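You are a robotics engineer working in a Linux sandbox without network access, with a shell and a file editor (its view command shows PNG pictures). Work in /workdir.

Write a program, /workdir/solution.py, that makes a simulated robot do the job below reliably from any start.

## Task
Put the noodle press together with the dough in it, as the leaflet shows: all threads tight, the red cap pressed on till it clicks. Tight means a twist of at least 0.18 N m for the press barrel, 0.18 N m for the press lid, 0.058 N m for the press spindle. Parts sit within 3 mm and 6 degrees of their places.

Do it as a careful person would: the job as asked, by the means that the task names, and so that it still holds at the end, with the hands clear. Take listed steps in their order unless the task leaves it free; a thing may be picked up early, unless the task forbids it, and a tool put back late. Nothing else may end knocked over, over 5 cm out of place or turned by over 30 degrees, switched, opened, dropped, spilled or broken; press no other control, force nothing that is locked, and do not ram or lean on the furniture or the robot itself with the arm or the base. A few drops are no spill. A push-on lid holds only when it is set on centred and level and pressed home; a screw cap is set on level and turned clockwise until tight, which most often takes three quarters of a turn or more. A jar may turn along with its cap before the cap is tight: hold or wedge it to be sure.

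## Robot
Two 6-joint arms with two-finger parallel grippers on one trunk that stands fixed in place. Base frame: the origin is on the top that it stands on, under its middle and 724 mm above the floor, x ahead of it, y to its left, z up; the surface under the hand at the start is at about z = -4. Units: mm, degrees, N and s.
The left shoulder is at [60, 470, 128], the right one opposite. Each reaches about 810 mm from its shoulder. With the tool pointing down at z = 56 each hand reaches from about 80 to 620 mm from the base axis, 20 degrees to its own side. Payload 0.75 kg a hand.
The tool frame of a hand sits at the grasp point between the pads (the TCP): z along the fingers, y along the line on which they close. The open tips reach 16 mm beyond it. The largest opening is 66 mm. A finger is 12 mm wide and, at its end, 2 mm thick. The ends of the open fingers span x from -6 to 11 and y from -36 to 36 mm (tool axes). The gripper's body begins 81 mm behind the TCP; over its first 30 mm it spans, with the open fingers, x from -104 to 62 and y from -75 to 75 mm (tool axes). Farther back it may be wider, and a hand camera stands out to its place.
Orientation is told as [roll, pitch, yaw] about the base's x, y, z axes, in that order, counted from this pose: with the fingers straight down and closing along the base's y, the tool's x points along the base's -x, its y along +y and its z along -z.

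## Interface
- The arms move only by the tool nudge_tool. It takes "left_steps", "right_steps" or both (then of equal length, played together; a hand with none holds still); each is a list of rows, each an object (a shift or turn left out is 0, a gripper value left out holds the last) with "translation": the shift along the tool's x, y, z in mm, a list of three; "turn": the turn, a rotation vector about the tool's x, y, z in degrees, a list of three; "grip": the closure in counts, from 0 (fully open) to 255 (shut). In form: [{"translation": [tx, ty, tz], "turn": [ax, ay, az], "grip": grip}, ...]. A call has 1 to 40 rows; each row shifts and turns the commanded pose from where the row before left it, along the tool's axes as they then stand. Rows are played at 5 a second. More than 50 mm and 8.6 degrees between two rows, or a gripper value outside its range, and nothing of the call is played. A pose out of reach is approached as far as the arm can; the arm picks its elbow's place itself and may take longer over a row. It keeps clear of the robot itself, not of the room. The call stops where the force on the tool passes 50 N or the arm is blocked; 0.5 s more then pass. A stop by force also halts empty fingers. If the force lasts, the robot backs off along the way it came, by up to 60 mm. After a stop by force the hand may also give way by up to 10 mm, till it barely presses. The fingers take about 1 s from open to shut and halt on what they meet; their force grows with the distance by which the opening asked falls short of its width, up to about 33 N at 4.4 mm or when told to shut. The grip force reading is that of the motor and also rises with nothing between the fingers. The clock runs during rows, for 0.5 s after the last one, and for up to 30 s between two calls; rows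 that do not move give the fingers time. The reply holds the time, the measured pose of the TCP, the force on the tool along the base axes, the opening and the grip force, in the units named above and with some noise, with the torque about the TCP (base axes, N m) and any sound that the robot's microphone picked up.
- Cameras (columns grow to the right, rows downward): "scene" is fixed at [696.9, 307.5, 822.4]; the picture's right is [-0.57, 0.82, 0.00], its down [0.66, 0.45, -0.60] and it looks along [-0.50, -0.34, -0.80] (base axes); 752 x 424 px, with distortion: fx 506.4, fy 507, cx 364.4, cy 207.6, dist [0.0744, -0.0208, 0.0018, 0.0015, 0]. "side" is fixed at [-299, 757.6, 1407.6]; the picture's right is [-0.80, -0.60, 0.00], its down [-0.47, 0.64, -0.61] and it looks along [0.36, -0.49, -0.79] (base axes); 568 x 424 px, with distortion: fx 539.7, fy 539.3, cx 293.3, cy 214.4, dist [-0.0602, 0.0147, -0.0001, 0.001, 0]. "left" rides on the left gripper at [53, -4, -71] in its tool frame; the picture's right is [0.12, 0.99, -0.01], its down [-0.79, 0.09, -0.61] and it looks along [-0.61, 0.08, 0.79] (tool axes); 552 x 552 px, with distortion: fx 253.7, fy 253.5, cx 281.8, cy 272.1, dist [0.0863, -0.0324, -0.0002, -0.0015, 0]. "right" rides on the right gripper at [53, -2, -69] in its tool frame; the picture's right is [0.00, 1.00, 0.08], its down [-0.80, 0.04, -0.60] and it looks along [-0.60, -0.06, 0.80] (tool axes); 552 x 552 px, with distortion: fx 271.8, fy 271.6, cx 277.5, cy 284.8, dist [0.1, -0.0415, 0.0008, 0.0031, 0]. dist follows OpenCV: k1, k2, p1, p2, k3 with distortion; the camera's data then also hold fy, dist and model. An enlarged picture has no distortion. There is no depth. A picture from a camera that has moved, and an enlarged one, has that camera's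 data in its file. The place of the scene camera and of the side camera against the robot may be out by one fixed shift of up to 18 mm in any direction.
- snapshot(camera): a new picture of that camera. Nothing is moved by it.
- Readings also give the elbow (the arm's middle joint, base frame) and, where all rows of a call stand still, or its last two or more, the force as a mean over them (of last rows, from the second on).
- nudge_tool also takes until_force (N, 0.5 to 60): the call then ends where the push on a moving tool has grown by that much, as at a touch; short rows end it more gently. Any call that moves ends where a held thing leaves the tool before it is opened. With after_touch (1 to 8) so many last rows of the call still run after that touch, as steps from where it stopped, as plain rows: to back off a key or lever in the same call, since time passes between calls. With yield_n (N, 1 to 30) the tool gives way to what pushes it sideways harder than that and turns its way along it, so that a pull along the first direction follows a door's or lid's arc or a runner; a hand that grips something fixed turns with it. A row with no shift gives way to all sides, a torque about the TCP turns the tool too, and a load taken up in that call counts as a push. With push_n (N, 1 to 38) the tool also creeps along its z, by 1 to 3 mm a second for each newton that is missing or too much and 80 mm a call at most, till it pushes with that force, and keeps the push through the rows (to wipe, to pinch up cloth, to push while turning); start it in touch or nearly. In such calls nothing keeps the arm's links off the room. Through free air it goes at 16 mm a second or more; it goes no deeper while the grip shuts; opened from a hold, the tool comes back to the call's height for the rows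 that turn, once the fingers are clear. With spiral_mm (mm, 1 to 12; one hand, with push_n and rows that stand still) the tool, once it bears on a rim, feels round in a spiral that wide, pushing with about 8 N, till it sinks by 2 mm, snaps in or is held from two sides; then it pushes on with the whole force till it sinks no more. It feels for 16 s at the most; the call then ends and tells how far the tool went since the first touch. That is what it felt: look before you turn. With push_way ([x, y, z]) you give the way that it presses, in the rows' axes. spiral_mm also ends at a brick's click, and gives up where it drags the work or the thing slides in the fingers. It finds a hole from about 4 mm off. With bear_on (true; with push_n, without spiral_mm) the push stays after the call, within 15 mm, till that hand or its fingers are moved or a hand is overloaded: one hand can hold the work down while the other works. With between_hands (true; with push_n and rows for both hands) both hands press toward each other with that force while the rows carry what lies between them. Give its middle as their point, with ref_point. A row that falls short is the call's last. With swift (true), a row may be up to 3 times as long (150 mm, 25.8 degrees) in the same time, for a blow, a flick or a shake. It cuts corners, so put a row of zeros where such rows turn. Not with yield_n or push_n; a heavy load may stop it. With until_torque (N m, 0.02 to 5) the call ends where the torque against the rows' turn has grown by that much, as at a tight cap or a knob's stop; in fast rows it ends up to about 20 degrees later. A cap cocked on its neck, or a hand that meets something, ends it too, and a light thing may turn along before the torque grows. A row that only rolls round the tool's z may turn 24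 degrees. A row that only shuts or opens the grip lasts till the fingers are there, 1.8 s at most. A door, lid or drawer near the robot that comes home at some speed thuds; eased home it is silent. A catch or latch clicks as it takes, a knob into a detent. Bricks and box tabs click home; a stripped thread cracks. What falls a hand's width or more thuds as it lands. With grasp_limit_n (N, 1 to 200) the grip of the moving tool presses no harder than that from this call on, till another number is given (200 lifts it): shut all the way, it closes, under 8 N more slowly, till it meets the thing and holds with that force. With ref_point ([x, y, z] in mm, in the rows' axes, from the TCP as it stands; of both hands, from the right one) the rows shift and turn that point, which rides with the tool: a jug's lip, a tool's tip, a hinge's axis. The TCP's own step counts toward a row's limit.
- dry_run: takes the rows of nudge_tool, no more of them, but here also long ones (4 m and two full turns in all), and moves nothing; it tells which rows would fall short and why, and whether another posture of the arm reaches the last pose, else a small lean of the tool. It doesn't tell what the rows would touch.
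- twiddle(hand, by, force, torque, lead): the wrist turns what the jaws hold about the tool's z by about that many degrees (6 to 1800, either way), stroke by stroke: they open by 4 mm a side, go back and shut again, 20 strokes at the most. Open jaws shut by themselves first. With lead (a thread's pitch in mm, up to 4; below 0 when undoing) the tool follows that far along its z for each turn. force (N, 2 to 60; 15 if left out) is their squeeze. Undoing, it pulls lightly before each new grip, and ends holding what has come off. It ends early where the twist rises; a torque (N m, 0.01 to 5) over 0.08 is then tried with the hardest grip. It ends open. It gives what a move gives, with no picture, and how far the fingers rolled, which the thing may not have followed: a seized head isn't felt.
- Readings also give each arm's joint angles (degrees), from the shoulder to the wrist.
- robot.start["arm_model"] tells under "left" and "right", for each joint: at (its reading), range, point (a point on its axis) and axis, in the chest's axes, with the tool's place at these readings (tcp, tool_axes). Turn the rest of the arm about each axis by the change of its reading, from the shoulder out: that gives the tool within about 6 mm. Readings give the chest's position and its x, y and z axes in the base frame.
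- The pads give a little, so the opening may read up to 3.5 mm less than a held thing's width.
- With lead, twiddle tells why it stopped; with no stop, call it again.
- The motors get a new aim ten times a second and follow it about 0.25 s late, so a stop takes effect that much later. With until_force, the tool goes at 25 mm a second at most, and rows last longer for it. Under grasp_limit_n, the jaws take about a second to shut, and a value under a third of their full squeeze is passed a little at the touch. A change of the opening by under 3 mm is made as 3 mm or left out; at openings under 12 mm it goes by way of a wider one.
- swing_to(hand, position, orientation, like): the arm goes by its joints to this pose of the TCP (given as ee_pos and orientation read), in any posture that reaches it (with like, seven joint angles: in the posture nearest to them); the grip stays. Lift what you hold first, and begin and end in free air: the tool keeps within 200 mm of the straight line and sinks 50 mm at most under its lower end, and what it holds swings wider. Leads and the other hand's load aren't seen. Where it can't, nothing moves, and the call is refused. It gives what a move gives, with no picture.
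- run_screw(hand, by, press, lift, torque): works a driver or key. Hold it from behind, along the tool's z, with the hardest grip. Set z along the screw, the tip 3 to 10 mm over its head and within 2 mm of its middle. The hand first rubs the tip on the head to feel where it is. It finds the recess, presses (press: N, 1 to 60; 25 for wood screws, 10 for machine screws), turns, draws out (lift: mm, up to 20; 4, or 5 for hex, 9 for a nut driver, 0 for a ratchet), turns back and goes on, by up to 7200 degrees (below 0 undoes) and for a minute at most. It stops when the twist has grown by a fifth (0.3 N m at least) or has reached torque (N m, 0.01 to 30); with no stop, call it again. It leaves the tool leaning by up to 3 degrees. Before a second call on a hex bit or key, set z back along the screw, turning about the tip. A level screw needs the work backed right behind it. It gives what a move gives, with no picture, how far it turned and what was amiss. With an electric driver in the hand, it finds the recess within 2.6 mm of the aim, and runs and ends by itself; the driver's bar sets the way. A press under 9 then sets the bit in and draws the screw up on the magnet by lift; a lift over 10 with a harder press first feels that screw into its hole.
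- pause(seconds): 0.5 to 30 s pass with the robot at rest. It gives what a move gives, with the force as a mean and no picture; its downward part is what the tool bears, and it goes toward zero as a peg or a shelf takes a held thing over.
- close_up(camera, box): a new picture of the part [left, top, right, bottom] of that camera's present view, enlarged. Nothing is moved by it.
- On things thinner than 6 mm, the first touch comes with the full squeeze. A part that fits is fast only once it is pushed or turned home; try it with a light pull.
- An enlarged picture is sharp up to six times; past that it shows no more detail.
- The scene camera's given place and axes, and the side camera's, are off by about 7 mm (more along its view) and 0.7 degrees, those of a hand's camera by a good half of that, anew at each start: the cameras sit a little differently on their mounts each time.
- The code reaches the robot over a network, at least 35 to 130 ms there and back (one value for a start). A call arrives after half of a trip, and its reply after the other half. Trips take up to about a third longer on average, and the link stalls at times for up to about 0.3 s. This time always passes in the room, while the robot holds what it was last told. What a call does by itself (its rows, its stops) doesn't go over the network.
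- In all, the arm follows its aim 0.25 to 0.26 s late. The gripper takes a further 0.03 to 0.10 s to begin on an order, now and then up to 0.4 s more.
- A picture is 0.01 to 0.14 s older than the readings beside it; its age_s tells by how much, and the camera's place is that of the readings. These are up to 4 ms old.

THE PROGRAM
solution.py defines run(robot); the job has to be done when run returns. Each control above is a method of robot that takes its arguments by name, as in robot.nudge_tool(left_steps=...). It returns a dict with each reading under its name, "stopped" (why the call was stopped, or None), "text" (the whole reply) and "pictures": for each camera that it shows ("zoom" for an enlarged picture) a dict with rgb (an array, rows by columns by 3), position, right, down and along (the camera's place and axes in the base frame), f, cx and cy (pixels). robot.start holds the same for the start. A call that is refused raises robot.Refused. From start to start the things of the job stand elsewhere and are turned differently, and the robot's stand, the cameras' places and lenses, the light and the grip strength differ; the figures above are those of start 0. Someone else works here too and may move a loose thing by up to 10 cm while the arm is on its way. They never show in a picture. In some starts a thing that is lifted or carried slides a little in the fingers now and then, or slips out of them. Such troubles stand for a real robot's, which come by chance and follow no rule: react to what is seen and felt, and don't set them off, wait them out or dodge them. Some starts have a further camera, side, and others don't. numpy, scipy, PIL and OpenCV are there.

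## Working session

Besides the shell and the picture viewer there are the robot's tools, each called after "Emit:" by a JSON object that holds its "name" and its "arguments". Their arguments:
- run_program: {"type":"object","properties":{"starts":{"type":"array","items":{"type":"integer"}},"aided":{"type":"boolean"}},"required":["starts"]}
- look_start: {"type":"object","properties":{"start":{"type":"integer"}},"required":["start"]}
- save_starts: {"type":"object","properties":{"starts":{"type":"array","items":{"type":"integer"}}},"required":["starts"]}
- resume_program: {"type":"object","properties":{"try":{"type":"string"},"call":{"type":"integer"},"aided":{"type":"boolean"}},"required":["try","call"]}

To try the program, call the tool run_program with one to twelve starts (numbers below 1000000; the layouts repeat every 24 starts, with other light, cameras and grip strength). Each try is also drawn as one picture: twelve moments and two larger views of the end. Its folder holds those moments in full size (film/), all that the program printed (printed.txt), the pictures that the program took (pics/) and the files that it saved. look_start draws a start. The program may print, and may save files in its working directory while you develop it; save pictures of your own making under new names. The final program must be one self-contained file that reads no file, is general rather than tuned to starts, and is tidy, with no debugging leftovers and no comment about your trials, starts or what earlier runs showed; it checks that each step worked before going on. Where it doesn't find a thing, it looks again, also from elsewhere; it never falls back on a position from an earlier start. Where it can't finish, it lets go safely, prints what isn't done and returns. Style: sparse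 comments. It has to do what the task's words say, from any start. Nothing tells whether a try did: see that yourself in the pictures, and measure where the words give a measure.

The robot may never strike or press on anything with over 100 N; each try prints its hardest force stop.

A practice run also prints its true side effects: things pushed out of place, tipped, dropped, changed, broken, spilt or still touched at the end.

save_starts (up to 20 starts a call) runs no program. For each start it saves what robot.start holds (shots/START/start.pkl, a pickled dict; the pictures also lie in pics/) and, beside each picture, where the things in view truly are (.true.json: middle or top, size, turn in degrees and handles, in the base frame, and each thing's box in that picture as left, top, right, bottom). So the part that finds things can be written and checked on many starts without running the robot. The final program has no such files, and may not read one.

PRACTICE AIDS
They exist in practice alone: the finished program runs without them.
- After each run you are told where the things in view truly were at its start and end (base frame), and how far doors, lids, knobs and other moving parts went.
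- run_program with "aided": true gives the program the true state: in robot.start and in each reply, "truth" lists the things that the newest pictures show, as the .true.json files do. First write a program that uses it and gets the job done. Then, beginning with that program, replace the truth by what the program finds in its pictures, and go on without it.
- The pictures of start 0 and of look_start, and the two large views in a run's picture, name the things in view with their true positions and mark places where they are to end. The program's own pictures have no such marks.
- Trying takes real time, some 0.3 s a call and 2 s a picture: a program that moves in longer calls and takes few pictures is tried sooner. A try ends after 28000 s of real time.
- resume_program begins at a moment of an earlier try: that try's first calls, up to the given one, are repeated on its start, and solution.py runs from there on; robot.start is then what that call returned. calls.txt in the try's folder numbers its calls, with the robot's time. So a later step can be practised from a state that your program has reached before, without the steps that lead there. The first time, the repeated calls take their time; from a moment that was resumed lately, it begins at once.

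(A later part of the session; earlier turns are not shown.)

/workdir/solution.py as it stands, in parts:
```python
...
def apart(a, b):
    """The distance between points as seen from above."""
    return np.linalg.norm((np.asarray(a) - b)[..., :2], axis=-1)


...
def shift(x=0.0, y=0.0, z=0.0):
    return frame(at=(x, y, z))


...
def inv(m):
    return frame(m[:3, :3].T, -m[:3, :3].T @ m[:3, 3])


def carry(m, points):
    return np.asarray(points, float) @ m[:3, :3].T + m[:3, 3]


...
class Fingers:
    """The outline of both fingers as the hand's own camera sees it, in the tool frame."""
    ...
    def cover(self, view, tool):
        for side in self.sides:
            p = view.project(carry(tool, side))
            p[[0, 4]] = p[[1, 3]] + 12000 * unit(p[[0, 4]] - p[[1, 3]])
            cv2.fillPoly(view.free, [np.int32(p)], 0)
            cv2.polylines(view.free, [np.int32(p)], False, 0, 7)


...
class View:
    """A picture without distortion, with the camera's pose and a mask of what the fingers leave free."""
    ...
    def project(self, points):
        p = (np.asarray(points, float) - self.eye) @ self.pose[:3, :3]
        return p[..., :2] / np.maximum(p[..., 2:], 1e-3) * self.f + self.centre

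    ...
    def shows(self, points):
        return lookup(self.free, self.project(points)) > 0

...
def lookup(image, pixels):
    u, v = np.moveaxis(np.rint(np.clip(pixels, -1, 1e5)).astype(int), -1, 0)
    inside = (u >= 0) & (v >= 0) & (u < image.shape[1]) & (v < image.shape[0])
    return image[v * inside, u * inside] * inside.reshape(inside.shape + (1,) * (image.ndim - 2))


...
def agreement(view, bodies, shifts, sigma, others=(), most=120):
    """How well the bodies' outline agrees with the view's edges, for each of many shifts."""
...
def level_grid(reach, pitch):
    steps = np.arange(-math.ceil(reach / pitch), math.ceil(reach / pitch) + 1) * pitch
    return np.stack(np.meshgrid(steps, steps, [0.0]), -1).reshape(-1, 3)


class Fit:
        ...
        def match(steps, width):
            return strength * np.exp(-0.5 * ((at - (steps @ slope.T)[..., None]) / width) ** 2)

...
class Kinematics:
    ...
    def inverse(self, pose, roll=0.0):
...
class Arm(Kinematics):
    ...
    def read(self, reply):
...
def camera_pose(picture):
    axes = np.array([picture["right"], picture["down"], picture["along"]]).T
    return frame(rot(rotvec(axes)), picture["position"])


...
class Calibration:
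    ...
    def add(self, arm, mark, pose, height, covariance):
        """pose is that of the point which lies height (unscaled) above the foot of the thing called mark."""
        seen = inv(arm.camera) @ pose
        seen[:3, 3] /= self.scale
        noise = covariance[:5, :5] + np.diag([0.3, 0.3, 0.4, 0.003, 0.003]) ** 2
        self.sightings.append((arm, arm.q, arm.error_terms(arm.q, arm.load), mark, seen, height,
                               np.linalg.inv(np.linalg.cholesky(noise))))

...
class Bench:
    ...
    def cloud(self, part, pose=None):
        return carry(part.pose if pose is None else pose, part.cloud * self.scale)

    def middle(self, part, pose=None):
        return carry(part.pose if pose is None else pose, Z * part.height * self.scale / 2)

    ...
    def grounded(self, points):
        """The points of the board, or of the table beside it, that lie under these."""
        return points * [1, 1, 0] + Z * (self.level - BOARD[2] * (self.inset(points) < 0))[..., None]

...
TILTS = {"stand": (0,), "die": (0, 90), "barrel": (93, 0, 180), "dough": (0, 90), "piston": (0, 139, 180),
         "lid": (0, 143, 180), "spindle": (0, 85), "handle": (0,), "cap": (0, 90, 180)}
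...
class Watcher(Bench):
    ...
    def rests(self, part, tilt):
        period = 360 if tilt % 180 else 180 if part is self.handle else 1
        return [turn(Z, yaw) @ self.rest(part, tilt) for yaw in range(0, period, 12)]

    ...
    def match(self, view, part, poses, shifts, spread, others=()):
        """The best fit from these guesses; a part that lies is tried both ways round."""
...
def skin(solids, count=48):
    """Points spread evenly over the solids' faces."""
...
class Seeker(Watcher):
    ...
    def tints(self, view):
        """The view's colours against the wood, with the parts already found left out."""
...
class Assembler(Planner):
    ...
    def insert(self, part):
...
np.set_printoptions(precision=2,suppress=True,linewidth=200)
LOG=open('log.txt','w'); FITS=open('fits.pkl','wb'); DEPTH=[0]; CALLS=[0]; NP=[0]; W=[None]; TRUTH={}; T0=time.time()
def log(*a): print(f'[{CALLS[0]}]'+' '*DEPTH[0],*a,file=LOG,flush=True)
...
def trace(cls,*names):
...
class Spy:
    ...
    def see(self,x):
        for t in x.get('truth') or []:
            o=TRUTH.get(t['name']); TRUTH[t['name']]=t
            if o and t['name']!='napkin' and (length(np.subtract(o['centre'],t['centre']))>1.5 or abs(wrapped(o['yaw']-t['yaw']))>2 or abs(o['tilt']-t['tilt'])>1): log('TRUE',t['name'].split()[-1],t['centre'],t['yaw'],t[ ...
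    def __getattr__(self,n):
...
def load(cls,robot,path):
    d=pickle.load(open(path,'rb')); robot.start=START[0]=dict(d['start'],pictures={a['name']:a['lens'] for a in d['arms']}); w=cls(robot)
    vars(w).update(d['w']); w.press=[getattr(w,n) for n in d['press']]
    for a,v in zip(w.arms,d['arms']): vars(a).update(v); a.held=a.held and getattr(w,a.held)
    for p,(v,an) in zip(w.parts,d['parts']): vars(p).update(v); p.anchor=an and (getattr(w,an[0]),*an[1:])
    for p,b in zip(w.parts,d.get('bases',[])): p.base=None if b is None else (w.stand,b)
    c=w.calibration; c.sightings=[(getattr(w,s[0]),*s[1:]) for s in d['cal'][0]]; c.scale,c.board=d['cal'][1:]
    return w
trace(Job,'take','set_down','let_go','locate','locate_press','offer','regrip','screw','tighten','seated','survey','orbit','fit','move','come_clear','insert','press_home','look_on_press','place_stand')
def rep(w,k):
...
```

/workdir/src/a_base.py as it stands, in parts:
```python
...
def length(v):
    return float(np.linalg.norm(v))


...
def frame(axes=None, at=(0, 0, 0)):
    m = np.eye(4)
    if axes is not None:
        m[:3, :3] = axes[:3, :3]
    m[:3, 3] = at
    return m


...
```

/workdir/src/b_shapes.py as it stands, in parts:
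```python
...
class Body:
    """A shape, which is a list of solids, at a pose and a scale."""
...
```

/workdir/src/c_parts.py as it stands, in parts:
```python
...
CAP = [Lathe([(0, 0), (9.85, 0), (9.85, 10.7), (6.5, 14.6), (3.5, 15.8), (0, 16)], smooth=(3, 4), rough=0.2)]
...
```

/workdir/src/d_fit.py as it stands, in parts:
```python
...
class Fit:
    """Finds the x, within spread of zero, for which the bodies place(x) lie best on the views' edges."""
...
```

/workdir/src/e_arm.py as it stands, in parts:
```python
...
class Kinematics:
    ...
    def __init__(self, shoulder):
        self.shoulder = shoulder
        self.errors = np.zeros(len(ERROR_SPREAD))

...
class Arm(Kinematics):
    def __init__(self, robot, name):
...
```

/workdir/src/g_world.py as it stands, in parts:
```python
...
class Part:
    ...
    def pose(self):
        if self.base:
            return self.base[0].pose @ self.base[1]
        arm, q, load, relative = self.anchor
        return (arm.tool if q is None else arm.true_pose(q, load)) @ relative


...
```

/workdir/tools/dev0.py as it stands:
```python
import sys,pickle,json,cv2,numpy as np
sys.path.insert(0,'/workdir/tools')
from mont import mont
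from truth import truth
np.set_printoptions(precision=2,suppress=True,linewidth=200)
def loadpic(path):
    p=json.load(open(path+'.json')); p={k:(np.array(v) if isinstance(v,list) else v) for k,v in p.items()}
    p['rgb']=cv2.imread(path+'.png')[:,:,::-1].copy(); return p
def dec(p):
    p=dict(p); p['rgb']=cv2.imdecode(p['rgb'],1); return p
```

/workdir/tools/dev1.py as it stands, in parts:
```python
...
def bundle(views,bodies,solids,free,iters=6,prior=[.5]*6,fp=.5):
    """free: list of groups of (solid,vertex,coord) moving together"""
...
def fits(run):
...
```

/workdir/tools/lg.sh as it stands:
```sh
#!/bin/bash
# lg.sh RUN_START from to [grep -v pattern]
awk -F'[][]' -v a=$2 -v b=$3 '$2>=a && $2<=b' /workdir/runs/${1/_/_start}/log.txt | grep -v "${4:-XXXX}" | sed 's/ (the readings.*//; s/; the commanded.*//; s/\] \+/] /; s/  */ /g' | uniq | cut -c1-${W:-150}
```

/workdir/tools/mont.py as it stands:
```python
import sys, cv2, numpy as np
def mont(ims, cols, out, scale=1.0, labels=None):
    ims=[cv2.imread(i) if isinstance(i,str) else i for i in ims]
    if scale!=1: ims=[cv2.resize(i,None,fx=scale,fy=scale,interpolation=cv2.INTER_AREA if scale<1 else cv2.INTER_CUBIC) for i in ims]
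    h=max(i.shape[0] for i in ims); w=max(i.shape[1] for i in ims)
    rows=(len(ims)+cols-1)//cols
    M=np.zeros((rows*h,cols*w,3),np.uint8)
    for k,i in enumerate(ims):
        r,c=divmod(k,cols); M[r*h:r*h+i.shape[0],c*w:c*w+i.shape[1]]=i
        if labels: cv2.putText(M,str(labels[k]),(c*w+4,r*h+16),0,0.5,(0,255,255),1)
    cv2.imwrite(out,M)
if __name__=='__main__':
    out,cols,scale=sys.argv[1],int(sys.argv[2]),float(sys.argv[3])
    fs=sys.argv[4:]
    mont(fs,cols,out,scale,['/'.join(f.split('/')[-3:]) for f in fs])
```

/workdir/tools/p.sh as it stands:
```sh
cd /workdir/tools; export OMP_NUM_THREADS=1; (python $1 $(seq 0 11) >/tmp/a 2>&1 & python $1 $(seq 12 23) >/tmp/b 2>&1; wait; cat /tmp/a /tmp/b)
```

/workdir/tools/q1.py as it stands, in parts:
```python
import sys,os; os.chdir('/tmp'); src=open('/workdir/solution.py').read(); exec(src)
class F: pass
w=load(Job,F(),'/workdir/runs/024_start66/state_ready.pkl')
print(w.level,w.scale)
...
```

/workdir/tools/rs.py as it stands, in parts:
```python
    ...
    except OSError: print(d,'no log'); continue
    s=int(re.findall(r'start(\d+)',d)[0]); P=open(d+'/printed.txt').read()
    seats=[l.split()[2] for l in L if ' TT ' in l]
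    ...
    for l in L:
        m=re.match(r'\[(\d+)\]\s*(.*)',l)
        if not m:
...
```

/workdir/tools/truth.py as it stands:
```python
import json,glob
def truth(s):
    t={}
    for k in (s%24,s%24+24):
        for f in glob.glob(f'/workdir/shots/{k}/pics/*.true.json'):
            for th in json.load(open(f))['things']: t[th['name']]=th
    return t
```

```bash
cd /workdir && cat > tools/sv.py <<'E'
"""surveys(run_dir): rebuild the surveys of a run -> (call, job, shots, truth)"""
import sys,os,re,json,glob,copy; os.chdir('/tmp'); sys.path.insert(0,'/workdir/tools')
exec(open('/workdir/solution.py').read().split('trace(Job,')[0].replace("open('log.txt','w')","open(os.devnull,'w')").replace("open('fits.pkl','wb')","None")); fit_rigid=_fr
from truth import truth
from mont import mont
class F: pass
def surveys(d):
    s=int(re.findall(r'start(\d+)',d)[0]); L=open(d+'/log.txt').read().split('\n')
    ready=int([l for l in L if 'SAVED ready' in l][0].split()[4]); w=load(Job,F(),d+'/state_ready.pkl')
    T={n.split()[-1]:dict(t) for n,t in truth(s).items()}; dz=float(re.findall(r'level \S+ \[(\S+),',[l for l in L if ' scale ' in l][0])[0])-T['stand']['foot_top_z'][0]
    for t in T.values(): t['centre']=np.add(t['centre'],Z*dz)
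    pics={int(os.path.basename(f)[:-10]):f for f in glob.glob(d+'/pics/*_zoom.json')}; start=0; done=0; first=True
    for l in L:
        m=re.match(r'\[(\d+)\]\s*(.*)',l)
        if not m: continue
        c,t=int(m[1]),m[2]
        if t.startswith('survey'): start=c; first=True
        if t.startswith('TRUE'):
            m=re.match(r'TRUE (\w+) (\[.*?\]) (\S+) (\S+)',t); T[m[1]]=dict(centre=np.array(eval(m[2])),yaw=float(m[3]),tilt=float(m[4]))
        if t.startswith('find') and c>done:
            shots=[]
            for k in range(start,c+1):
                if k in pics:
                    j=json.load(open(pics[k])); cam=camera_pose(j); a=w.arms[int(cam[1,3]<0)]
                    if abs(j['f']*.62/a.lens['f']-1)>.01 or cam[2,3]<300: continue
                    a.q=a.inverse(cam@inv(a.given_mount)); a.load=0
                    v=View(cv2.imread(pics[k][:-4]+'png')[:,:,::-1].copy(),j['f'],(j['cx'],j['cy']),a.camera); Fingers(66).cover(v,a.tool); v.call=k; shots.append((a,a.q,v))
            done=c; start=c+1
            if c>=ready and shots: yield c,first,w,shots,copy.deepcopy(T)
            first=False
def tfit(w,v,p,t):
    tilt=min(TILTS[p.name],key=lambda x:abs(x-t['tilt'])); spot=shift(*w.grounded(np.array(t['centre'],float)))
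    R=[spot@r for r in w.rests(p,tilt)]
    if v.shows(w.cloud(p,R[0])).mean()<.8: return None
    return w.match(v,p,R,level_grid(24,2),[2,2,5,.03,.03,.06])
E
cat > tools/sv1.py <<'E'
from sv import *
ims=[]
for d in sorted(glob.glob('/workdir/runs/025_*')):
    n=0
    for c,first,w,shots,T in surveys(d):
        p=w.barrel; t=T['barrel']
        if t['tilt']>5 or t['centre'][2]>80: continue
        n+=1
        if n>2: break
        for a,q,v in shots:
            f=tfit(w,v,p,t)
            if f is None: continue
            for x in w.parts: x.lost=True
            tint=lookup(w.tints(v),v.project(carry(f.pose,skin(p.solids)*w.scale))).mean(0)
            print(d[-2:],c,v.call,'s %.2f ag %.2f'%(f.support,agreement(v,f.bodies,np.zeros((1,3)),1.)[0]),tint,round(float(apart(v.eye,t['centre']))))
            ims.append(cv2.getRectSubPix(v.rgb[:,:,::-1].copy(),(180,180),tuple(map(float,v.project(w.middle(p,f.pose))))))
        if d.endswith('67') and n==1: mont([v.rgb[::-1,::-1,::-1].copy() for *_,v in shots],4,'/workdir/v/a.png',.62)
mont(ims[:32],8,'/workdir/v/b.png',.9)
E
cd tools && python sv1.py
```

```text
Traceback (most recent call last):
  File "/workdir/tools/sv1.py", line 18, in <module>
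    mont(ims[:32],8,'/workdir/v/b.png',.9)
    ~~~~^^^^^^^^^^^^^^^^^^^^^^^^^^^^^^^^^^
  File "/workdir/tools/mont.py", line 5, in mont
    h=max(i.shape[0] for i in ims); w=max(i.shape[1] for i in ims)
ValueError: max() iterable argument is empty
```

```bash
cd /workdir && ls runs/025_start67/pics | grep png | head -12 | xargs; grep close_up runs/025_start67/calls.txt | head -12 | cut -d' ' -f1 | xargs; grep -c close_up runs/025_start67/calls.txt; ls runs/025_start6[78]/pics | grep -c zoom.png;  grep -c close_up runs/025_start68/calls.txt
```

```text
000_left.png 000_right.png 000_scene.png 000_side.png 004_zoom.png 006_zoom.png 010_zoom.png 012_zoom.png 015_zoom.png 016_zoom.png 019_zoom.png 020_zoom.png
3 5 8 10 12 13 15 16 18 19 21 22
99
272
173
```

```bash
cd /workdir/tools && python - <<'E'
s=open('sv.py').read()
s=s.replace("pics={int(os.path.basename(f)[:-10]):f for f in glob.glob(d+'/pics/*_zoom.json')}","pics=zooms(d)").replace("def surveys(d):","def zooms(d): return dict(zip([int(l.split()[0]) for l in open(d+'/calls.txt') if 'close_up' in l],sorted(glob.glob(d+'/pics/*_zoom.json'),key=lambda f:int(os.path.basename(f)[:-10]))))\ndef surveys(d):")
open('sv.py','w').write(s)
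E
python sv1.py
```

```text
Traceback (most recent call last):
  File "/workdir/tools/sv1.py", line 18, in <module>
    mont(ims[:32],8,'/workdir/v/b.png',.9)
    ~~~~^^^^^^^^^^^^^^^^^^^^^^^^^^^^^^^^^^
  File "/workdir/tools/mont.py", line 5, in mont
    h=max(i.shape[0] for i in ims); w=max(i.shape[1] for i in ims)
ValueError: max() iterable argument is empty
```

```bash
cd /workdir/tools && python - <<'E'
from sv import *
d='/workdir/runs/025_start67'; z=zooms(d); w=load(Job,F(),d+'/state_ready.pkl')
for k in list(z)[2:8]: j=json.load(open(z[k])); print(k,j['f'],j['position'],[a.lens['f'] for a in w.arms])
E
```

```text
8 359.5 [311.9, -282.4, 297.1] [246.7, 260.3]
10 359.5 [311.9, -282.4, 297.1] [246.7, 260.3]
12 416.6 [187.3, 205.0, 383.3] [246.7, 260.3]
13 417.7 [187.3, 205.0, 383.3] [246.7, 260.3]
15 416.6 [485.3, 217.7, 384.0] [246.7, 260.3]
16 417.7 [485.3, 217.7, 384.0] [246.7, 260.3]
```

```bash
cd /workdir/tools && sed -i "s/abs(j\['f'\]\*.62\/a.lens\['f'\]-1)>.01/abs(j['f']*.62\/a.lens['f']-1)>.12/" sv.py && python sv1.py
```

```text
67 105 102 s 0.71 ag 0.77 [-0.05  0.06 -0.35] 117
67 105 104 s 0.74 ag 0.74 [-0.07  0.1  -0.27] 237
67 125 122 s 0.69 ag 0.75 [-0.05  0.05 -0.33] 113
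67 125 124 s 0.75 ag 0.74 [-0.06  0.09 -0.27] 236
68 128 118 s 0.66 ag 0.73 [-0.03  0.11 -0.29] 171
68 128 125 s 0.76 ag 0.74 [-0.03  0.08 -0.38] 228
68 134 130 s 0.68 ag 0.74 [-0.04  0.13 -0.15] 248
69 141 131 s 0.71 ag 0.78 [-0.06  0.15 -0.18] 249
69 141 132 s 0.72 ag 0.79 [-0.05  0.13 -0.29] 249
69 141 134 s 0.59 ag 0.70 [-0.08  0.18 -0.41] 48
69 141 135 s 0.62 ag 0.72 [-0.08  0.18 -0.41] 48
69 172 162 s 0.70 ag 0.77 [-0.06  0.15 -0.17] 249
69 172 163 s 0.70 ag 0.77 [-0.05  0.13 -0.29] 249
69 172 165 s 0.62 ag 0.71 [-0.07  0.18 -0.45] 46
69 172 166 s 0.62 ag 0.72 [-0.08  0.19 -0.38] 46
70 130 120 s 0.72 ag 0.77 [-0.04  0.1  -0.2 ] 243
70 130 121 s 0.74 ag 0.77 [-0.06  0.13 -0.34] 243
70 130 123 s 0.62 ag 0.72 [-0.05  0.12 -0.25] 107
71 137 127 s 0.73 ag 0.78 [-0.04  0.09 -0.26] 225
71 137 134 s 0.76 ag 0.73 [-0.07  0.14 -0.28] 191
```

View /workdir/v/a.png

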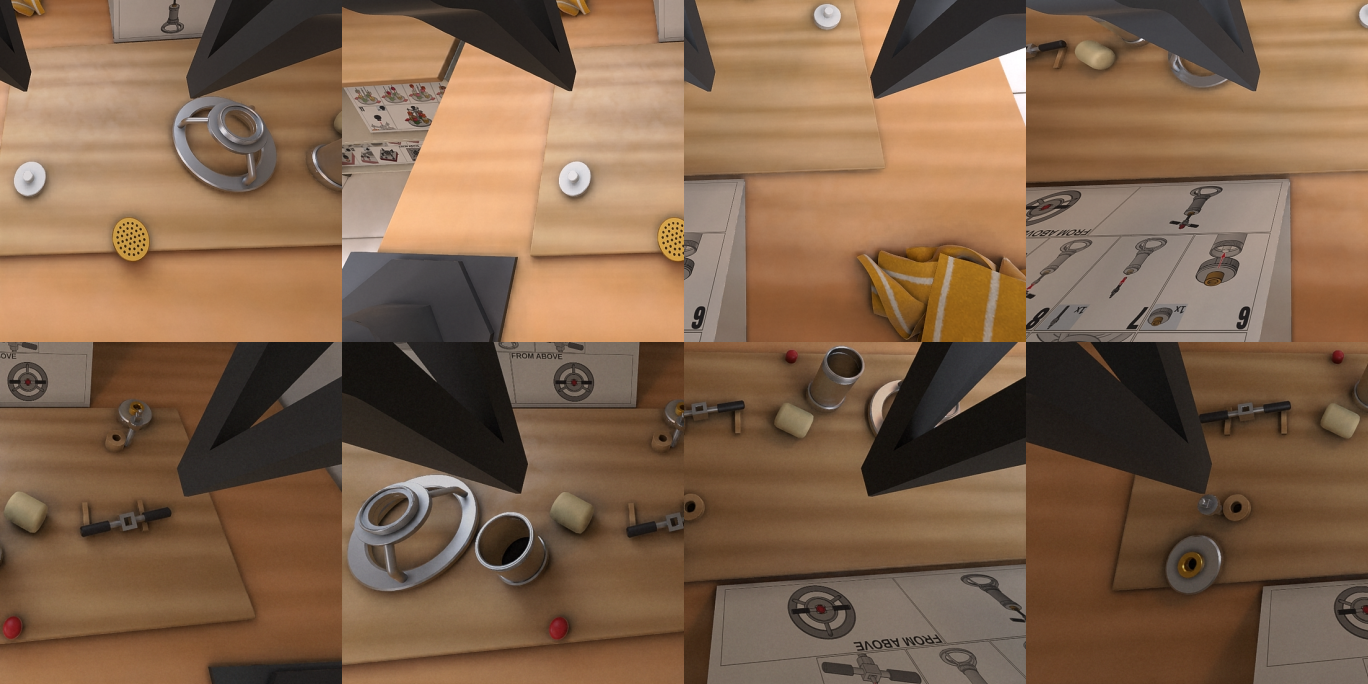

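```bash
cd /workdir && for p in die barrel dough piston lid spindle handle cap; do echo $p $(grep -h "SEAT $p" runs/025*/log.txt | sed 's/.*across//; s/along //; s/tilt //; s/$/ |/'); echo '   TT' $(grep -h "TT $p" runs/025*/log.txt | sed 's/.*off//; s/ stand.*/ |/; s/tilt //'); done; F=""; for s in 68 69 70 72 73 74; do c=$(grep -m1 'SEAT cap' runs/025_start$s/log.txt | sed 's/\].*//; s/\[//'); F="$F runs/025_start$s/o0$c.jpg"; grep -B2 -m1 'SEAT cap' runs/025_start$s/log.txt | grep -o 's=.... n=[0-9]*' | xargs; done; python tools/mont.py v/a.png 3 0.62 $F; grep -c 'heard: snap' runs/025*/log.txt | xargs; tools/lg.sh 025_74 541 558 '!!\|->'
```

```text
die 0.70 -0.89 0.2 | 1.66 -0.24 0.2 | 0.46 -0.55 0.2 | 0.47 -0.79 0.4 | 0.66 -0.48 0.4 | 0.84 -0.82 0.2 | 0.43 -0.92 0.3 |
   TT [0. 0.] 0 dz 0.4 | [0. 0.] 0 dz 0.6 | [0. 1.] 0 dz 0.3 | [-1. 0.] 0 dz 0.2 | [0. 1.] 0 dz 0.2 | [0. 1.] 0 dz 0.6 | [-1. -1.] 0 dz 0.0 |
barrel 0.28 -0.32 0.2 | 0.14 -0.17 0.3 | 0.28 -0.21 0.4 | 0.45 -0.35 0.1 | 0.19 -0.31 0.1 | 0.45 -0.52 0.3 |
   TT [0. 0.] 0 dz 0.9 | [0. 0.] 0 dz 0.2 | [0. 0.] 0 dz 0.2 | [0. 0.] 0 dz -0.3 | [0. 0.] 0 dz 0.2 | [0. 0.] 0 dz -0.2 |
dough 1.28 -0.19 0.0 | 0.68 -0.18 0.0 | 1.04 -0.01 0.0 | 0.27 -0.17 0.0 | 3.42 -0.76 0.0 | 1.91 0.16 0.0 |
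   TT [-1. 1.] 0 dz -0.0 | [0. 0.] 0 dz 0.1 | [0. 0.] 0 dz 0.3 | [0. 1.] 0 dz -0.2 | [-4. 0.] 0 dz 0.1 | [ 1. -1.] 0 dz -0.7 |
piston 0.50 1.22 0.2 | 0.45 1.45 0.3 | 0.42 1.17 0.3 | 0.55 1.35 0.2 | 0.16 1.37 0.2 | 0.89 1.14 0.2 |
   TT [0. 1.] 0 dz -0.9 | [1. 0.] 0 dz -1.3 | [0. 0.] 0 dz -0.5 | [0. 1.] 0 dz -1.2 | [0. 0.] 0 dz -0.3 | [-1. 0.] 0 dz -1.2 |
lid 0.17 -0.22 0.3 | 0.18 -0.12 0.5 | 0.12 -0.01 0.7 | 0.26 -0.05 0.2 | 0.18 -0.15 0.1 | 0.19 -0.24 0.3 |
   TT [0. 0.] 0 dz 1.0 | [0. 0.] 0 dz 0.4 | [0. 0.] 0 dz 0.5 | [0. 0.] 0 dz 0.7 | [0. 0.] 0 dz 0.4 | [0. 0.] 0 dz 0.2 |
spindle 0.11 2.58 0.4 | 0.12 2.26 0.5 | 0.32 3.06 0.2 | 0.12 -0.76 0.1 | 0.13 2.45 0.2 | 0.17 2.15 0.1 |
   TT [0. 0.] 0 dz 0.8 | [0. 0.] 0 dz 0.0 | [0. 0.] 0 dz 0.6 | [0. 0.] 0 dz -0.6 | [0. 0.] 0 dz 0.0 | [0. 0.] 0 dz -0.4 |
handle 0.50 0.63 0.6 | 0.34 0.15 0.5 | 0.26 0.42 0.4 | 0.20 0.19 0.8 | 0.45 0.37 0.3 | 0.27 0.72 0.6 |
   TT [-1. -1.] 0 dz -0.1 | [0. 0.] 0 dz 0.5 | [0. 0.] 0 dz -0.2 | [0. 0.] 0 dz -0.6 | [0. 0.] 0 dz 0.5 | [ 0. -1.] 0 dz -0.4 |
cap 0.74 -4.02 0.0 | 0.08 -2.79 0.0 | 0.18 -3.49 0.0 | 0.69 -3.59 0.0 | 0.82 -4.11 0.0 | 1.47 3.75 26.0 | 0.88 -4.69 0.0 | 1.54 -4.37 0.0 |
   TT [0. 0.] 0 dz 0.8 | [0. 0.] 0 dz 0.2 | [0. 0.] 0 dz 0.9 | [0. 0.] 0 dz 0.2 | [0. 0.] 0 dz 0.2 | [0. 0.] 0 dz 1.0 |
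s=0.93 n=138
s=0.86 n=139
s=0.88 n=137
s=0.88 n=138
s=0.88 n=138
s=0.61 n=77
runs/025_start67/log.txt:0 runs/025_start68/log.txt:1 runs/025_start69/log.txt:1 runs/025_start70/log.txt:1 runs/025_start71/log.txt:0 runs/025_start72/log.txt:1 runs/025_start73/log.txt:1 runs/025_start74/log.txt:0
[541] TRUE cap [259.0, -113.0, 270.0] -175.0 3 
[541] glide miss [0.39 0.16 0.73] <[ 261.1 -113.1 284.5] z[2.2 1.4] h35> F[-4.4, -8.5, -6.5] M[-0.12, 0.01, -0.16] gap 17.8 31.4N
[542] TRUE cap [259.0, -112.0, 260.0] -174.0 3 
[542] glide miss [ 0.05 -0.6 0.64] <[ 261.4 -112.3 275. ] z[2.1 1.3] h35> F[4.1, 11.3, 5.0] M[-0.05, 0.1, -0.13] gap 17.8 31.3N
[543] TRUE cap [259.0, -113.0, 271.0] -175.0 3 
[543] glide miss [ 0.44 0.49 -1.96] <[ 261. -113.5 286.5] z[2.3 1.8] h35> F[-4.2, -5.8, -6.2] M[0.1, 0.0, 0.09] gap 17.8 31.8N
[544] TRUE cap [259.0, -113.0, 261.0] -175.0 3 
[544] glide miss [ 0.15 -0.03 -0.57] <[ 261.3 -112.9 276.2] z[2.2 1.6] h35> F[4.7, 11.4, 5.4] M[-0.1, 0.13, 0.15] gap 17.8 30.8N
[544] settle True 3 [ 0.16 -0.03 -0.57 0.06 -0.09 -0.04]
[544] locate_press right 2
[545] fit s=0.85 n=844 [ 0.02 -0.29 0.25 -0.15 0.2 0.04] <[ 265.2 -111.4 166. ] z[0.2 0.2] h-140>
[546] fit s=0.83 n=86 [ 0.15 0.02 -0.3 -0.17 -0.05 -0.01] <[ 264.9 -110.6 258.9] z[0.2 0.3] h175>
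[546] held True <[ 3.8 0.6 17.9] z[ 2.9 -0.2] h-140>
[547] TRUE cap [259.0, -113.0, 258.0] -175.0 4 
[547] glide miss [-0.52 -0.22 -5.48] <[ 261.7 -113.4 273.2] z[2.9 2.5] h35> F[5.2, 8.4, 7.8] M[-0.04, 0.08, -0.05] gap 17.8 30.8N
[547] press_home
[549] TRUE cap [260.0, -113.0, 254.0] -175.0 4 
[550] TRUE cap [261.0, -113.0, 252.0] -176.0 1 
[558] let_go right 34.57
```

View /workdir/v/a.png

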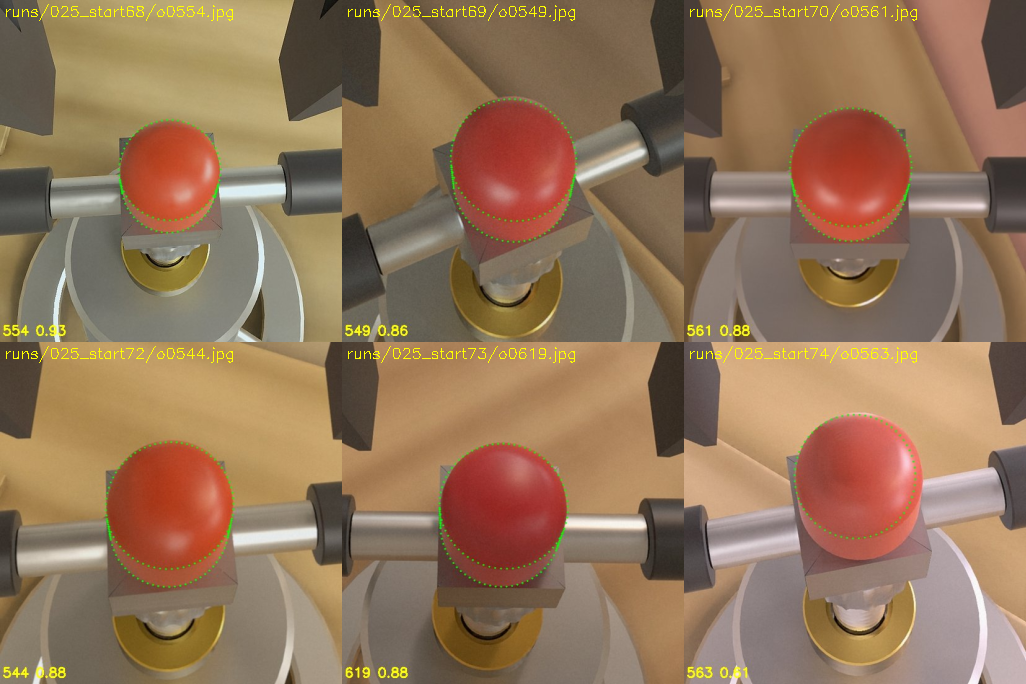

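```bash
cd /workdir && for s in 68 69 70 72 73 74; do grep -A12 'press_home' runs/025_start$s/log.txt | grep 'press_home\|TRUE cap\|##\|let_go\|gap' | sed 's/\] \+/]/; s/TRUE cap \[.*, \(.*\)\] .* \(.*\) $/z\1 t\2/; s/gap (.*) <\[.* \(.*\)\] z.*/toolz \1/; s/## nudge_tool//' | xargs; done; for s in 68 69 70 72 73 74; do echo == $s; awk '/ screw [a-z]/{printf "\n%s:",$3} / tighten /{printf " T:"} /regrip/{printf " |"} / twist /{printf " %d/%s",$4,$(NF-2)}' runs/025_start$s/log.txt | sed 's/ -\?[0-9]*\/\([0-9.]*\)/ &/g; s/  / /g' | cut -c1-330; done
```

```text
[545]press_home [548] heard: snap [549]let_go right 33.91 [551]z236.0 t0 [551]toolz [552]glide miss [-1.04 -0.13 -0.55] <[ 318.2 -101.4 285.5] z[1.9 0. ] h15> F[-8.6, -11.5, -8.1] M[0.08, -0.05, -0.11] gap 33.6 0.1N
[533]press_home [534]z241.0 t2 [543] heard: snap [544]let_go right 34.10 [546]toolz 251.8 [547]glide miss [-0.39 -0.38 -1.35] <[216.3 -75.5 290.1] z[1. 0.] h44> F[-3.2, -9.1, -6.5] M[0.12, 0.03, -0.08] gap 33.8 0.0N
[550]press_home [551]z256.0 t3 [552]z253.0 t3 [555] heard: snap [556]let_go right 34.98 [558]z251.0 t0 [558]toolz 261.7 [559]glide miss [ 0.83 -0.12 0.69] <[ 278.4 -109. 297.9] z[0.1 2.5] h84> F[-4.6, -7.5, -6.1] M[-0.07, -0.01, 0.05] gap 35.3 0.0N
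[528]press_home [530]z240.0 t3 [538] heard: snap [539]let_go right 33.96 [541]toolz 251.7 [542]glide miss [ 1.55 -1. -0.44] <[ 360.6 -131.3 289.1] z[2.5 1.4] h23> F[-8.9, -10.9, -9.3] M[-0.01, -0.12, 0.03] gap 34.3 0.1N
[604]press_home [605]z240.0 t3 [606]z238.0 t3 [613] heard: snap [614]let_go right 34.14 [616]z237.0 t0 [616]toolz 248.7 [617]glide miss [ 0.86 -0.34 -0.18] <[ 410.3 -189.2 285.8] z[ 2.3 -1.5] h-26> F[-9.4, -8.3, -7.4] M[0.12, -0.07, -0.01] gap 33.9 0.1N
[547]press_home [549]z254.0 t4 [550]z252.0 t1 [558]let_go right 34.57 [560]toolz 258.9 [561]glide miss [-0.37 -0.91 -0.91] <[ 263.5 -112.2 296.8] z[1.3 1.6] h35> F[-5.3, -8.5, -7.2] M[0.06, -0.06, -0.06] gap 34.6 0.0N
== 68
 160/0.08
barrel: | -159/-0.07 159/0.16 | -159/-0.06 83/-0.23 T: | 83/-0.12 84/0.27 86/0.29 88/0.25 90/0.27 92/0.63 93/0.7 160/0.11
lid: | -159/-0.06 159/0.12 | -159/-0.08 94/-0.25 T: | 94/-0.09 97/0.26 99/0.26 101/0.26 103/0.27 104/0.7 159/0.11
spindle: | -159/-0.09 159/0.09 | -159/-0.06 159/0.12 | -159/-0.11 159/0.13 | -159/-0.1 -43/-0.14 T: | -43/-0.08 -41/0.19 -39/0.5
== 69
 160/0.11
barrel: | -159/-0.07 159/0.14 | -159/-0.13 149/-0.43 T: | 119/-0.07 120/0.39 122/0.39 124/0.41 125/0.77 159/0.11
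lid: | -159/-0.08 159/0.13 | -159/-0.09 153/-0.3 T: | 119/-0.11 121/0.36 123/0.36 124/0.43 125/0.96 159/0.11
spindle: | -159/-0.14 159/0.12 | -158/-0.11 159/0.15 | -158/-0.12 160/0.09 | -159/-0.12 9/-0.2 T: | 9/0.03 11/0.39 13/0.45
== 70
 160/0.17
barrel: | -158/-0.11 159/0.13 | -159/-0.05 138/-0.33 T: | 119/-0.02 120/0.36 122/0.37 124/0.41 126/0.34 128/0.41 129/0.77 159/0.09
lid: | -159/-0.08 159/0.1 | -159/-0.07 159/0.2 | -159/-0.11 -158/-0.24 T: | -158/-0.07 -156/0.28 -154/0.29 -152/0.25 -151/0.71 160/0.14
spindle: | -159/-0.08 159/0.06 | -159/-0.12 159/0.1 | -159/-0.13 159/0.07 | -159/-0.12 159/0.12 | -159/-0.09 -114/-0.15 T: | -114/-0.11 -113/0.14 -112/0.49
== 72
 158/0.12
barrel: | -159/-0.08 159/0.11 | -159/-0.13 135/-0.27 T: | 119/-0.1 120/0.29 122/0.46 123/0.74 158/0.12
lid: | -159/-0.11 159/0.14 | -159/-0.11 123/-0.29 T: | 119/-0.08 120/0.23 122/0.33 124/0.34 126/0.36 127/0.73 158/0.12
spindle: | -159/-0.09 159/0.11 | -159/-0.09 159/0.09 | -159/-0.12 159/0.09 | -159/-0.08 135/-0.16 T: | 120/-0.11 120/0.34 122/0.32
== 73
 160/0.12
barrel: | -159/-0.07 159/0.12 | -159/-0.04 159/0.11 | -159/-0.07 84/-0.31 T: | 84/-0.11 85/0.25 87/0.31 89/0.31 90/0.33 92/0.31 94/0.35 96/0.57 159/0.08
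lid: | -159/-0.05 159/0.09 | -159/-0.08 159/0.11 | -159/-0.08 84/-0.29 T: | 84/-0.07 85/0.36 87/0.36 90/0.38 91/0.41 93/0.45 95/0.41 97/0.51 159/0.09
spindle: | -159/-0.09 159/0.15 | -159/-0.07 159/0.08 | -159/-0.08 159/0.07 | -159/-0.07 -95/-0.12 T: | -95/-0.09 -93/0.13 -91/0.13 -89/0.14 -87/0.37
== 74
 158/0.13
barrel: | -159/-0.1 159/0.14 | -159/-0.12 159/0.14 | -159/-0.09 103/-0.28 T: | 102/-0.09 103/0.32 105/0.32 107/0.46 109/0.46 111/0.46 113/0.54 159/0.12
lid: | -159/-0.12 159/0.16 | -159/-0.08 159/0.15 | -159/-0.13 88/-0.3 T: | 88/-0.07 89/0.32 91/0.32 93/0.34 95/0.3 97/0.48 99/0.45 102/0.27 104/0.26 106/0.29 108/0.36 109/0.45 111/0.45 159/0.1
spindle: | -159/-0.11 159/0.09 | -159/-0.03 159/0.1 | -159/-0.06 158/0.08 | -159/-0.1 158/0.2 | -159/-0.09 -141/-0.15 T: | -141/-0.09 -140/0.44
```

```bash
cd /workdir; for s in 73 74 68 72; do echo == $s; awk '/insert dough/{f=1} /SEAT dough/{print; exit} f' runs/025_start$s/log.txt | grep 'TRUE\|held\|gap (\|SEAT\|fit s' | tail -$((s==73?15:7)) | sed 's/\] \+/] /; s/  */ /g' | cut -c1-120; grep 'TT dough' runs/025_start$s/log.txt; done; grep -A22 'take right dough' runs/025_start73/log.txt | tail -22 | grep 'gap\|TRUE' | sed 's/  */ /g' | cut -c1-150
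```

```text
== 73
[250] held True <[ 1.9 -0. 48.5] z[0.3 0. ] h160>
[251] fit s=0.74 n=821 [-0.45 0.37 0.55 0. 0.05 0. ] <[ 415.7 -190.6 67.2] z[ 0. -0.] h143>
[252] TRUE dough [414.0, -196.0, 187.0] 98.0 0 
[253] TRUE dough [414.0, -196.0, 178.0] 98.0 0 
[254] TRUE dough [414.0, -196.0, 186.0] 99.0 0 
[255] TRUE dough [414.0, -196.0, 180.0] 99.0 0 
[256] fit s=0.77 n=982 [-0.13 -0.11 -0.29 0.02 0.07 0. ] <[ 415.6 -190.6 66.9] z[ 0.1 -0. ] h143>
[257] fit s=0.84 n=158 [ 0.42 0.05 0.06 -0. 0. -0. ] <[ 416. -190.4 162.6] z[-0. 0.] h58>
[257] held True <[ 2.4 0. 48.6] z[0.3 0. ] h160>
[258] TRUE dough [412.0, -196.0, 143.0] 98.0 0 
[260] TRUE dough [409.0, -197.0, 103.0] 99.0 0 
[260] gap (52.86) <[ 416.6 -189.8 173.5] z[-0.4 -0.1] h-142> F[-1.93, -1.61, -1.09] M[0.03, -0.1, 0.01] gap 52.8 0.0N
[262] fit s=0.78 n=1140 [ 0.3 0.13 -0.04 0.03 0.06 0. ] <[ 415.9 -190.5 66.8] z[ 0. -0.1] h143>
[263] fit s=0.93 n=86 [-1.18 -0.92 -0. 0. -0. 0. ] <[ 412.5 -190.6 83.9] z[-0. -0.] h-20>
[263] SEAT dough [-3.5 0.06 0.03] across 3.42 along -0.76 tilt 0.0
[264]  TT dough off [-4.  0.] tilt 0 dz 0.1 stand [413.0, -197.0, 38.0] -55.0
== 74
[286] held True <[ 3.9 -0.3 50.3] z[-0.1 -0.1] h-101>
[287] TRUE dough [262.0, -109.0, 157.0] -66.0 0 
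[289] TRUE dough [263.0, -110.0, 114.0] -66.0 0 
[289] gap (53.65) <[ 268.7 -105.9 185.6] z[ 0.3 -0.2] h-119> F[2.85, 5.92, 1.82] M[-0.04, 0.09, -0.05] gap 53.4 0.0N
[291] fit s=0.78 n=1128 [ 0.12 0.13 0.34 -0.04 0.05 0. ] <[ 266.9 -108.6 74.1] z[0.1 0. ] h69>
[292] fit s=0.92 n=108 [-0.78 -1.4 -0.01 0. -0. 0. ] <[ 268.1 -110.1 91.1] z[-0. -0.] h-0>
[292] SEAT dough [ 1.11 -1.53 -0.34] across 1.91 along 0.16 tilt 0.0
[293]  TT dough off [ 1. -1.] tilt 0 dz -0.7 stand [262.0, -109.0, 47.0] -13.0
== 68
[304] held True <[ 2.2 -0.1 46.9] z[0.4 0.2] h-59>
[305] TRUE dough [322.0, -96.0, 148.0] 112.0 0 
[307] TRUE dough [321.0, -95.0, 104.0] 114.0 0 
[307] gap (52.54) <[323.1 -95.4 172. ] z[-0.5 -0.3] h-125> F[-1.14, -2.26, -2.24] M[0.07, -0.03, 0.02] gap 52.4 0.1N
[309] fit s=0.83 n=1155 [ 0.09 0.11 0.03 -0.06 -0.09 0. ] <[322.1 -96.9 65.2] z[-0.1 0.1] h-38>
[310] fit s=0.91 n=114 [-0.19 -1.03 0.01 0. 0. -0. ] <[320.6 -97. 82.1] z[ 0. -0.] h0>
[310] SEAT dough [-1.28 -0.14 -0.02] across 1.28 along -0.19 tilt 0.0
[311]  TT dough off [-1.  1.] tilt 0 dz -0.0 stand [322.0, -96.0, 40.0] 119.0
== 72
[219] held True <[ 2.4 0. 46.1] z[0. 0.1] h-60>
[220] TRUE dough [370.0, -121.0, 150.0] -168.0 0 
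[222] TRUE dough [370.0, -121.0, 106.0] -168.0 0 
[222] gap (52.65) <[ 366.5 -122.2 175.1] z[0.1 0.4] h-131> F[1.79, 2.06, 0.03] M[-0.12, 0.04, 0.02] gap 52.4 0.1N
[224] fit s=0.74 n=1108 [-0.08 -0.13 -0.11 0.15 0.01 0. ] <[ 364.4 -125. 69.2] z[ 0. -0.1] h-52>
[225] fit s=0.94 n=125 [-0.37 -1.2 -0. 0. -0. -0. ] <[ 364.1 -125.4 86.3] z[-0. -0.] h0>
[225] SEAT dough [-0.29 -0.07 0.11] across 0.27 along -0.17 tilt 0.0
[226]  TT dough off [0. 1.] tilt 0 dz -0.2 stand [370.0, -122.0, 42.0] -15.0
[237] gap (52.86) <[ 416. -191.1 197.1] z[ 0. -0.4] h122> F[-0.92, -0.89, -4.29] M[0.0, -0.15, 0.06] gap 52.8 0.1N
[240] glide miss [1.09 0.21 1.6 ] <[ 260.4 -203.7 66.6] z[0.2 0. ] h-120> F[-0.4, 1.6, 2.9] M[-0.12, -0.02, -0.04] gap 52.8 0.0N
[241] glide miss [-0.01 0.89 1.38] <[ 261.5 -204.4 54.8] z[ 0.1 -0. ] h-120> F[-0.5, 1.6, 3.6] M[-0.08, 0.05, -0.06] gap 52.8 0.0N
[242] glide miss [-0.15 0.99 1.86] <[ 261.7 -204.5 63.3] z[0.1 0. ] h-120> F[-0.8, 1.1, -5.5] M[0.04, -0.08, 0.08] gap 52.8 0.0N
[243] glide miss [ 0.52 2.37 -0.09] <[ 261. -205.8 56.3] z[0.1 0. ] h-120> F[1.7, 0.7, 2.1] M[-0.11, 0.01, 0.08] gap 52.8 0.2N
[244] glide miss [0.21 1.28 1.15] <[ 261.3 -204.7 64. ] z[ 0. -0.] h-120> F[-0.1, -1.1, -5.1] M[0.04, -0.1, 0.09] gap 52.8 0.0N
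[245] glide miss [-0.55 0.33 -0.53] <[ 262.1 -203.8 56.7] z[0. 0.1] h-120> F[0.4, 0.9, 3.3] M[-0.13, 0.04, -0.08] gap 52.8 0.0N
[246] gap (0,3) <[ 261.4 -204.5 55.4] z[-0.2 -0.3] h-120> F[-0.15, -1.35, 2.7] M[0.07, -0.1, -0.05] gap 35.8 1.8N
[247] TRUE dough [256.0, -210.0, 50.0] 118.0 0 
[247] glide miss [0.75 0.29 1.83] <[ 260.7 -204.8 78.6] z[-0.4 -0.5] h-120> F[-0.5, 0.5, -5.6] M[0.04, -0.13, 0.03] gap 35.8 1.7N
[249] TRUE dough [431.0, -181.0, 193.0] 98.0 0 
```

```bash
cd /workdir && grep -n -A32 '^def bundle' tools/dev1.py | cut -c1-220; grep -A12 '^def fits' tools/dev1.py | cut -c1-220
```

```text
29:def bundle(views,bodies,solids,free,iters=6,prior=[.5]*6,fp=.5):
30-    """free: list of groups of (solid,vertex,coord) moving together"""
31-    for it in range(iters):
32-        wid=max(0.9,3*0.7**it)
33-        A=[];b=[];W=[];n=len(free)+6*len(views)
34-        for k,(v,body) in enumerate(zip(views,bodies)):
35-            P,px,nr,spot=outline(v,body,spacing=3)
36-            if len(P)<5: continue
37-            J=np.zeros((len(P),n))
38-            dp=lambda D:((v.project(P+1e-3*D)-px)*nr).sum(1)*1e3
39-            for j,e in enumerate(np.eye(3)):
40-                J[:,len(free)+6*k+j]=dp(e); J[:,len(free)+6*k+3+j]=dp(np.cross(e,P-body.pose[:3,3]))/50
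41-            for j,g in enumerate(free):
42-                for (si,vi,c) in g:
43-                    s=solids[si]; sp=spot-100*si; m=len(s.a)
44-                    w=np.where((sp>=0)&(sp<m),np.maximum(0,1-abs((sp-vi+m/2)%m-m/2)),0)
45-                    L=body.local(s,P); D=(unit(L*[1,1,0]) if type(s) is Lathe else L*[1,1,0]/abs(L[:,:2]).max(1,keepdims=True)) if c==0 else np.tile(Z,(len(P),1))
46-                    J[:,j]+=w*dp(D@(body.pose@s.place)[:3,:3].T*body.scale)
47-            at,st=v.crossings(px,nr,10)
48-            w=st*np.exp(-.5*(at/wid)**2); w/=w.sum(1,keepdims=True)+.25
49-            A.append(J);W.append(w.sum(1));b.append((w*at).sum(1))
50-        A=np.vstack(A);W=np.concatenate(W);b=np.concatenate(b)
51-        H=(A.T*W)@A+np.diag([fp]*len(free)+list(prior)*len(views))
52-        d=np.linalg.solve(H,A.T@b)
53-        for j,g in enumerate(free):
54-            for (si,vi,c) in g: solids[si].a[vi,c]+=d[j]
55-        for s in solids:
56-            cr=s.creases; s.__init__(s.a,s.place); s.creases=cr
57-        for k,(v,body) in enumerate(zip(views,bodies)):
58-            x=d[len(free)+6*k:][:6]/[1,1,1,50,50,50]; v.pose=body.pose@inv(moved(body.pose,x))@v.pose
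59-    for s in solids: print([tuple(float(x) for x in np.round(a,2)) for a in s.a])
60-def accumulate(V,B,rr,zz,res=.15,k=4):
61-    r=np.arange(*rr,res);z=np.arange(*zz,res); A=np.zeros((len(z),len(r)))
def fits(run):
    import pickle
    f=open(f'/workdir/runs/{run}/fits.pkl','rb'); out=[]
    while True:
        try: d=pickle.load(f)
        except Exception: return out
        for k in('first','bodies','others'): d['n'+k]=[b[0] for b in d[k]]; d[k]=[Body(globals()[n],p,s) for n,p,s in d[k] if n!='?']
        d['view']=lambda d=d:View(cv2.imdecode(d['jpg'],1)[:,:,::-1].copy(),d['f'],d['c'],d['pose'],cv2.imdecode(d['free'],0))
        out.append(d)
```

```bash
cd /workdir/tools && head -4 dev1.py | cut -c1-200; cat > c1.py <<'E'
from dev1 import *
import pickle
V=[];B=[];H=[]
for r in ['024_start63']+[f'025_start{s}' for s in (68,69,70,72,73)]:
    lev=pickle.load(open(f'/workdir/runs/{r}/state_cap.pkl','rb'))['cal'][2]; seen=set()
    for d in fits(r):
        if d['nbodies']!=['CAP'] or d['call'] in seen: continue
        seen.add(d['call']); v=d['view'](); b=d['bodies'][0]
        if not d['others']: H.append(d); continue
        z=lev if b.pose[2,3]<100 else d['others'][0].pose[2,3]+238*b.scale
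        ray=b.pose[:3,3]+8*Z-v.eye; p=frame(at=b.pose[:3,3]+ray*(z-b.pose[2,3])/ray[2])
        f=Fit([v],lambda x:[Body(CAP,shift(x[0],x[1])@p,b.scale*(1+x[2]))],[1,1,.04])
        print(r[-2:],d['call'],round(z),round(length(ray)),f.x.round(3),round(f.support,2)); V.append(v); B.append(Body(CAP,f.pose,b.scale))
CAP[0].a*=1.035; CAP[0].__init__(CAP[0].a,smooth=(3,4))
bundle(V,B,CAP,[[(0,1,0),(0,2,0)],[(0,2,1)],[(0,3,0)],[(0,3,1)],[(0,4,1),(0,5,1)]],prior=[.5,.5,1e3,1e3,1e3,1e3],fp=5)
E
python c1.py
```

```text
from dev0 import *
import glob
for f in sorted(glob.glob('/workdir/src/[a-w]_*.py')): exec(compile(open(f).read(),f,'exec'))
def mkview(p):
63 579 12 137 [0.19 0.47 0.01] 0.85
63 601 235 134 [-0.12  0.03  0.01] 0.84
68 515 6 134 [ 0.15 -0.59  0.02] 0.78
68 528 6 127 [-0.03  0.14  0.02] 0.81
68 532 6 130 [0.11 0.31 0.03] 0.83
68 554 228 126 [0.1  0.01 0.03] 0.91
69 83 8 134 [-0.34  0.65  0.01] 0.78
69 96 8 132 [-0.11 -0.03  0.02] 0.8
69 518 8 134 [0.75 0.2  0.02] 0.78
69 549 233 132 [0.05 0.05 0.02] 0.84
70 533 6 128 [0.23 0.8  0.03] 0.77
70 561 243 122 [0.02 0.11 0.02] 0.85
72 505 9 126 [-0.56  0.46  0.01] 0.78
72 544 232 124 [0.06 0.   0.03] 0.84
73 583 7 132 [0.2  0.21 0.01] 0.78
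73 619 232 124 [ 0.08 -0.04  0.03] 0.87
[(0.0, 0.0), (10.06, 0.0), (10.06, 10.76), (6.73, 15.11), (3.62, 16.35), (0.0, 16.56)]
```

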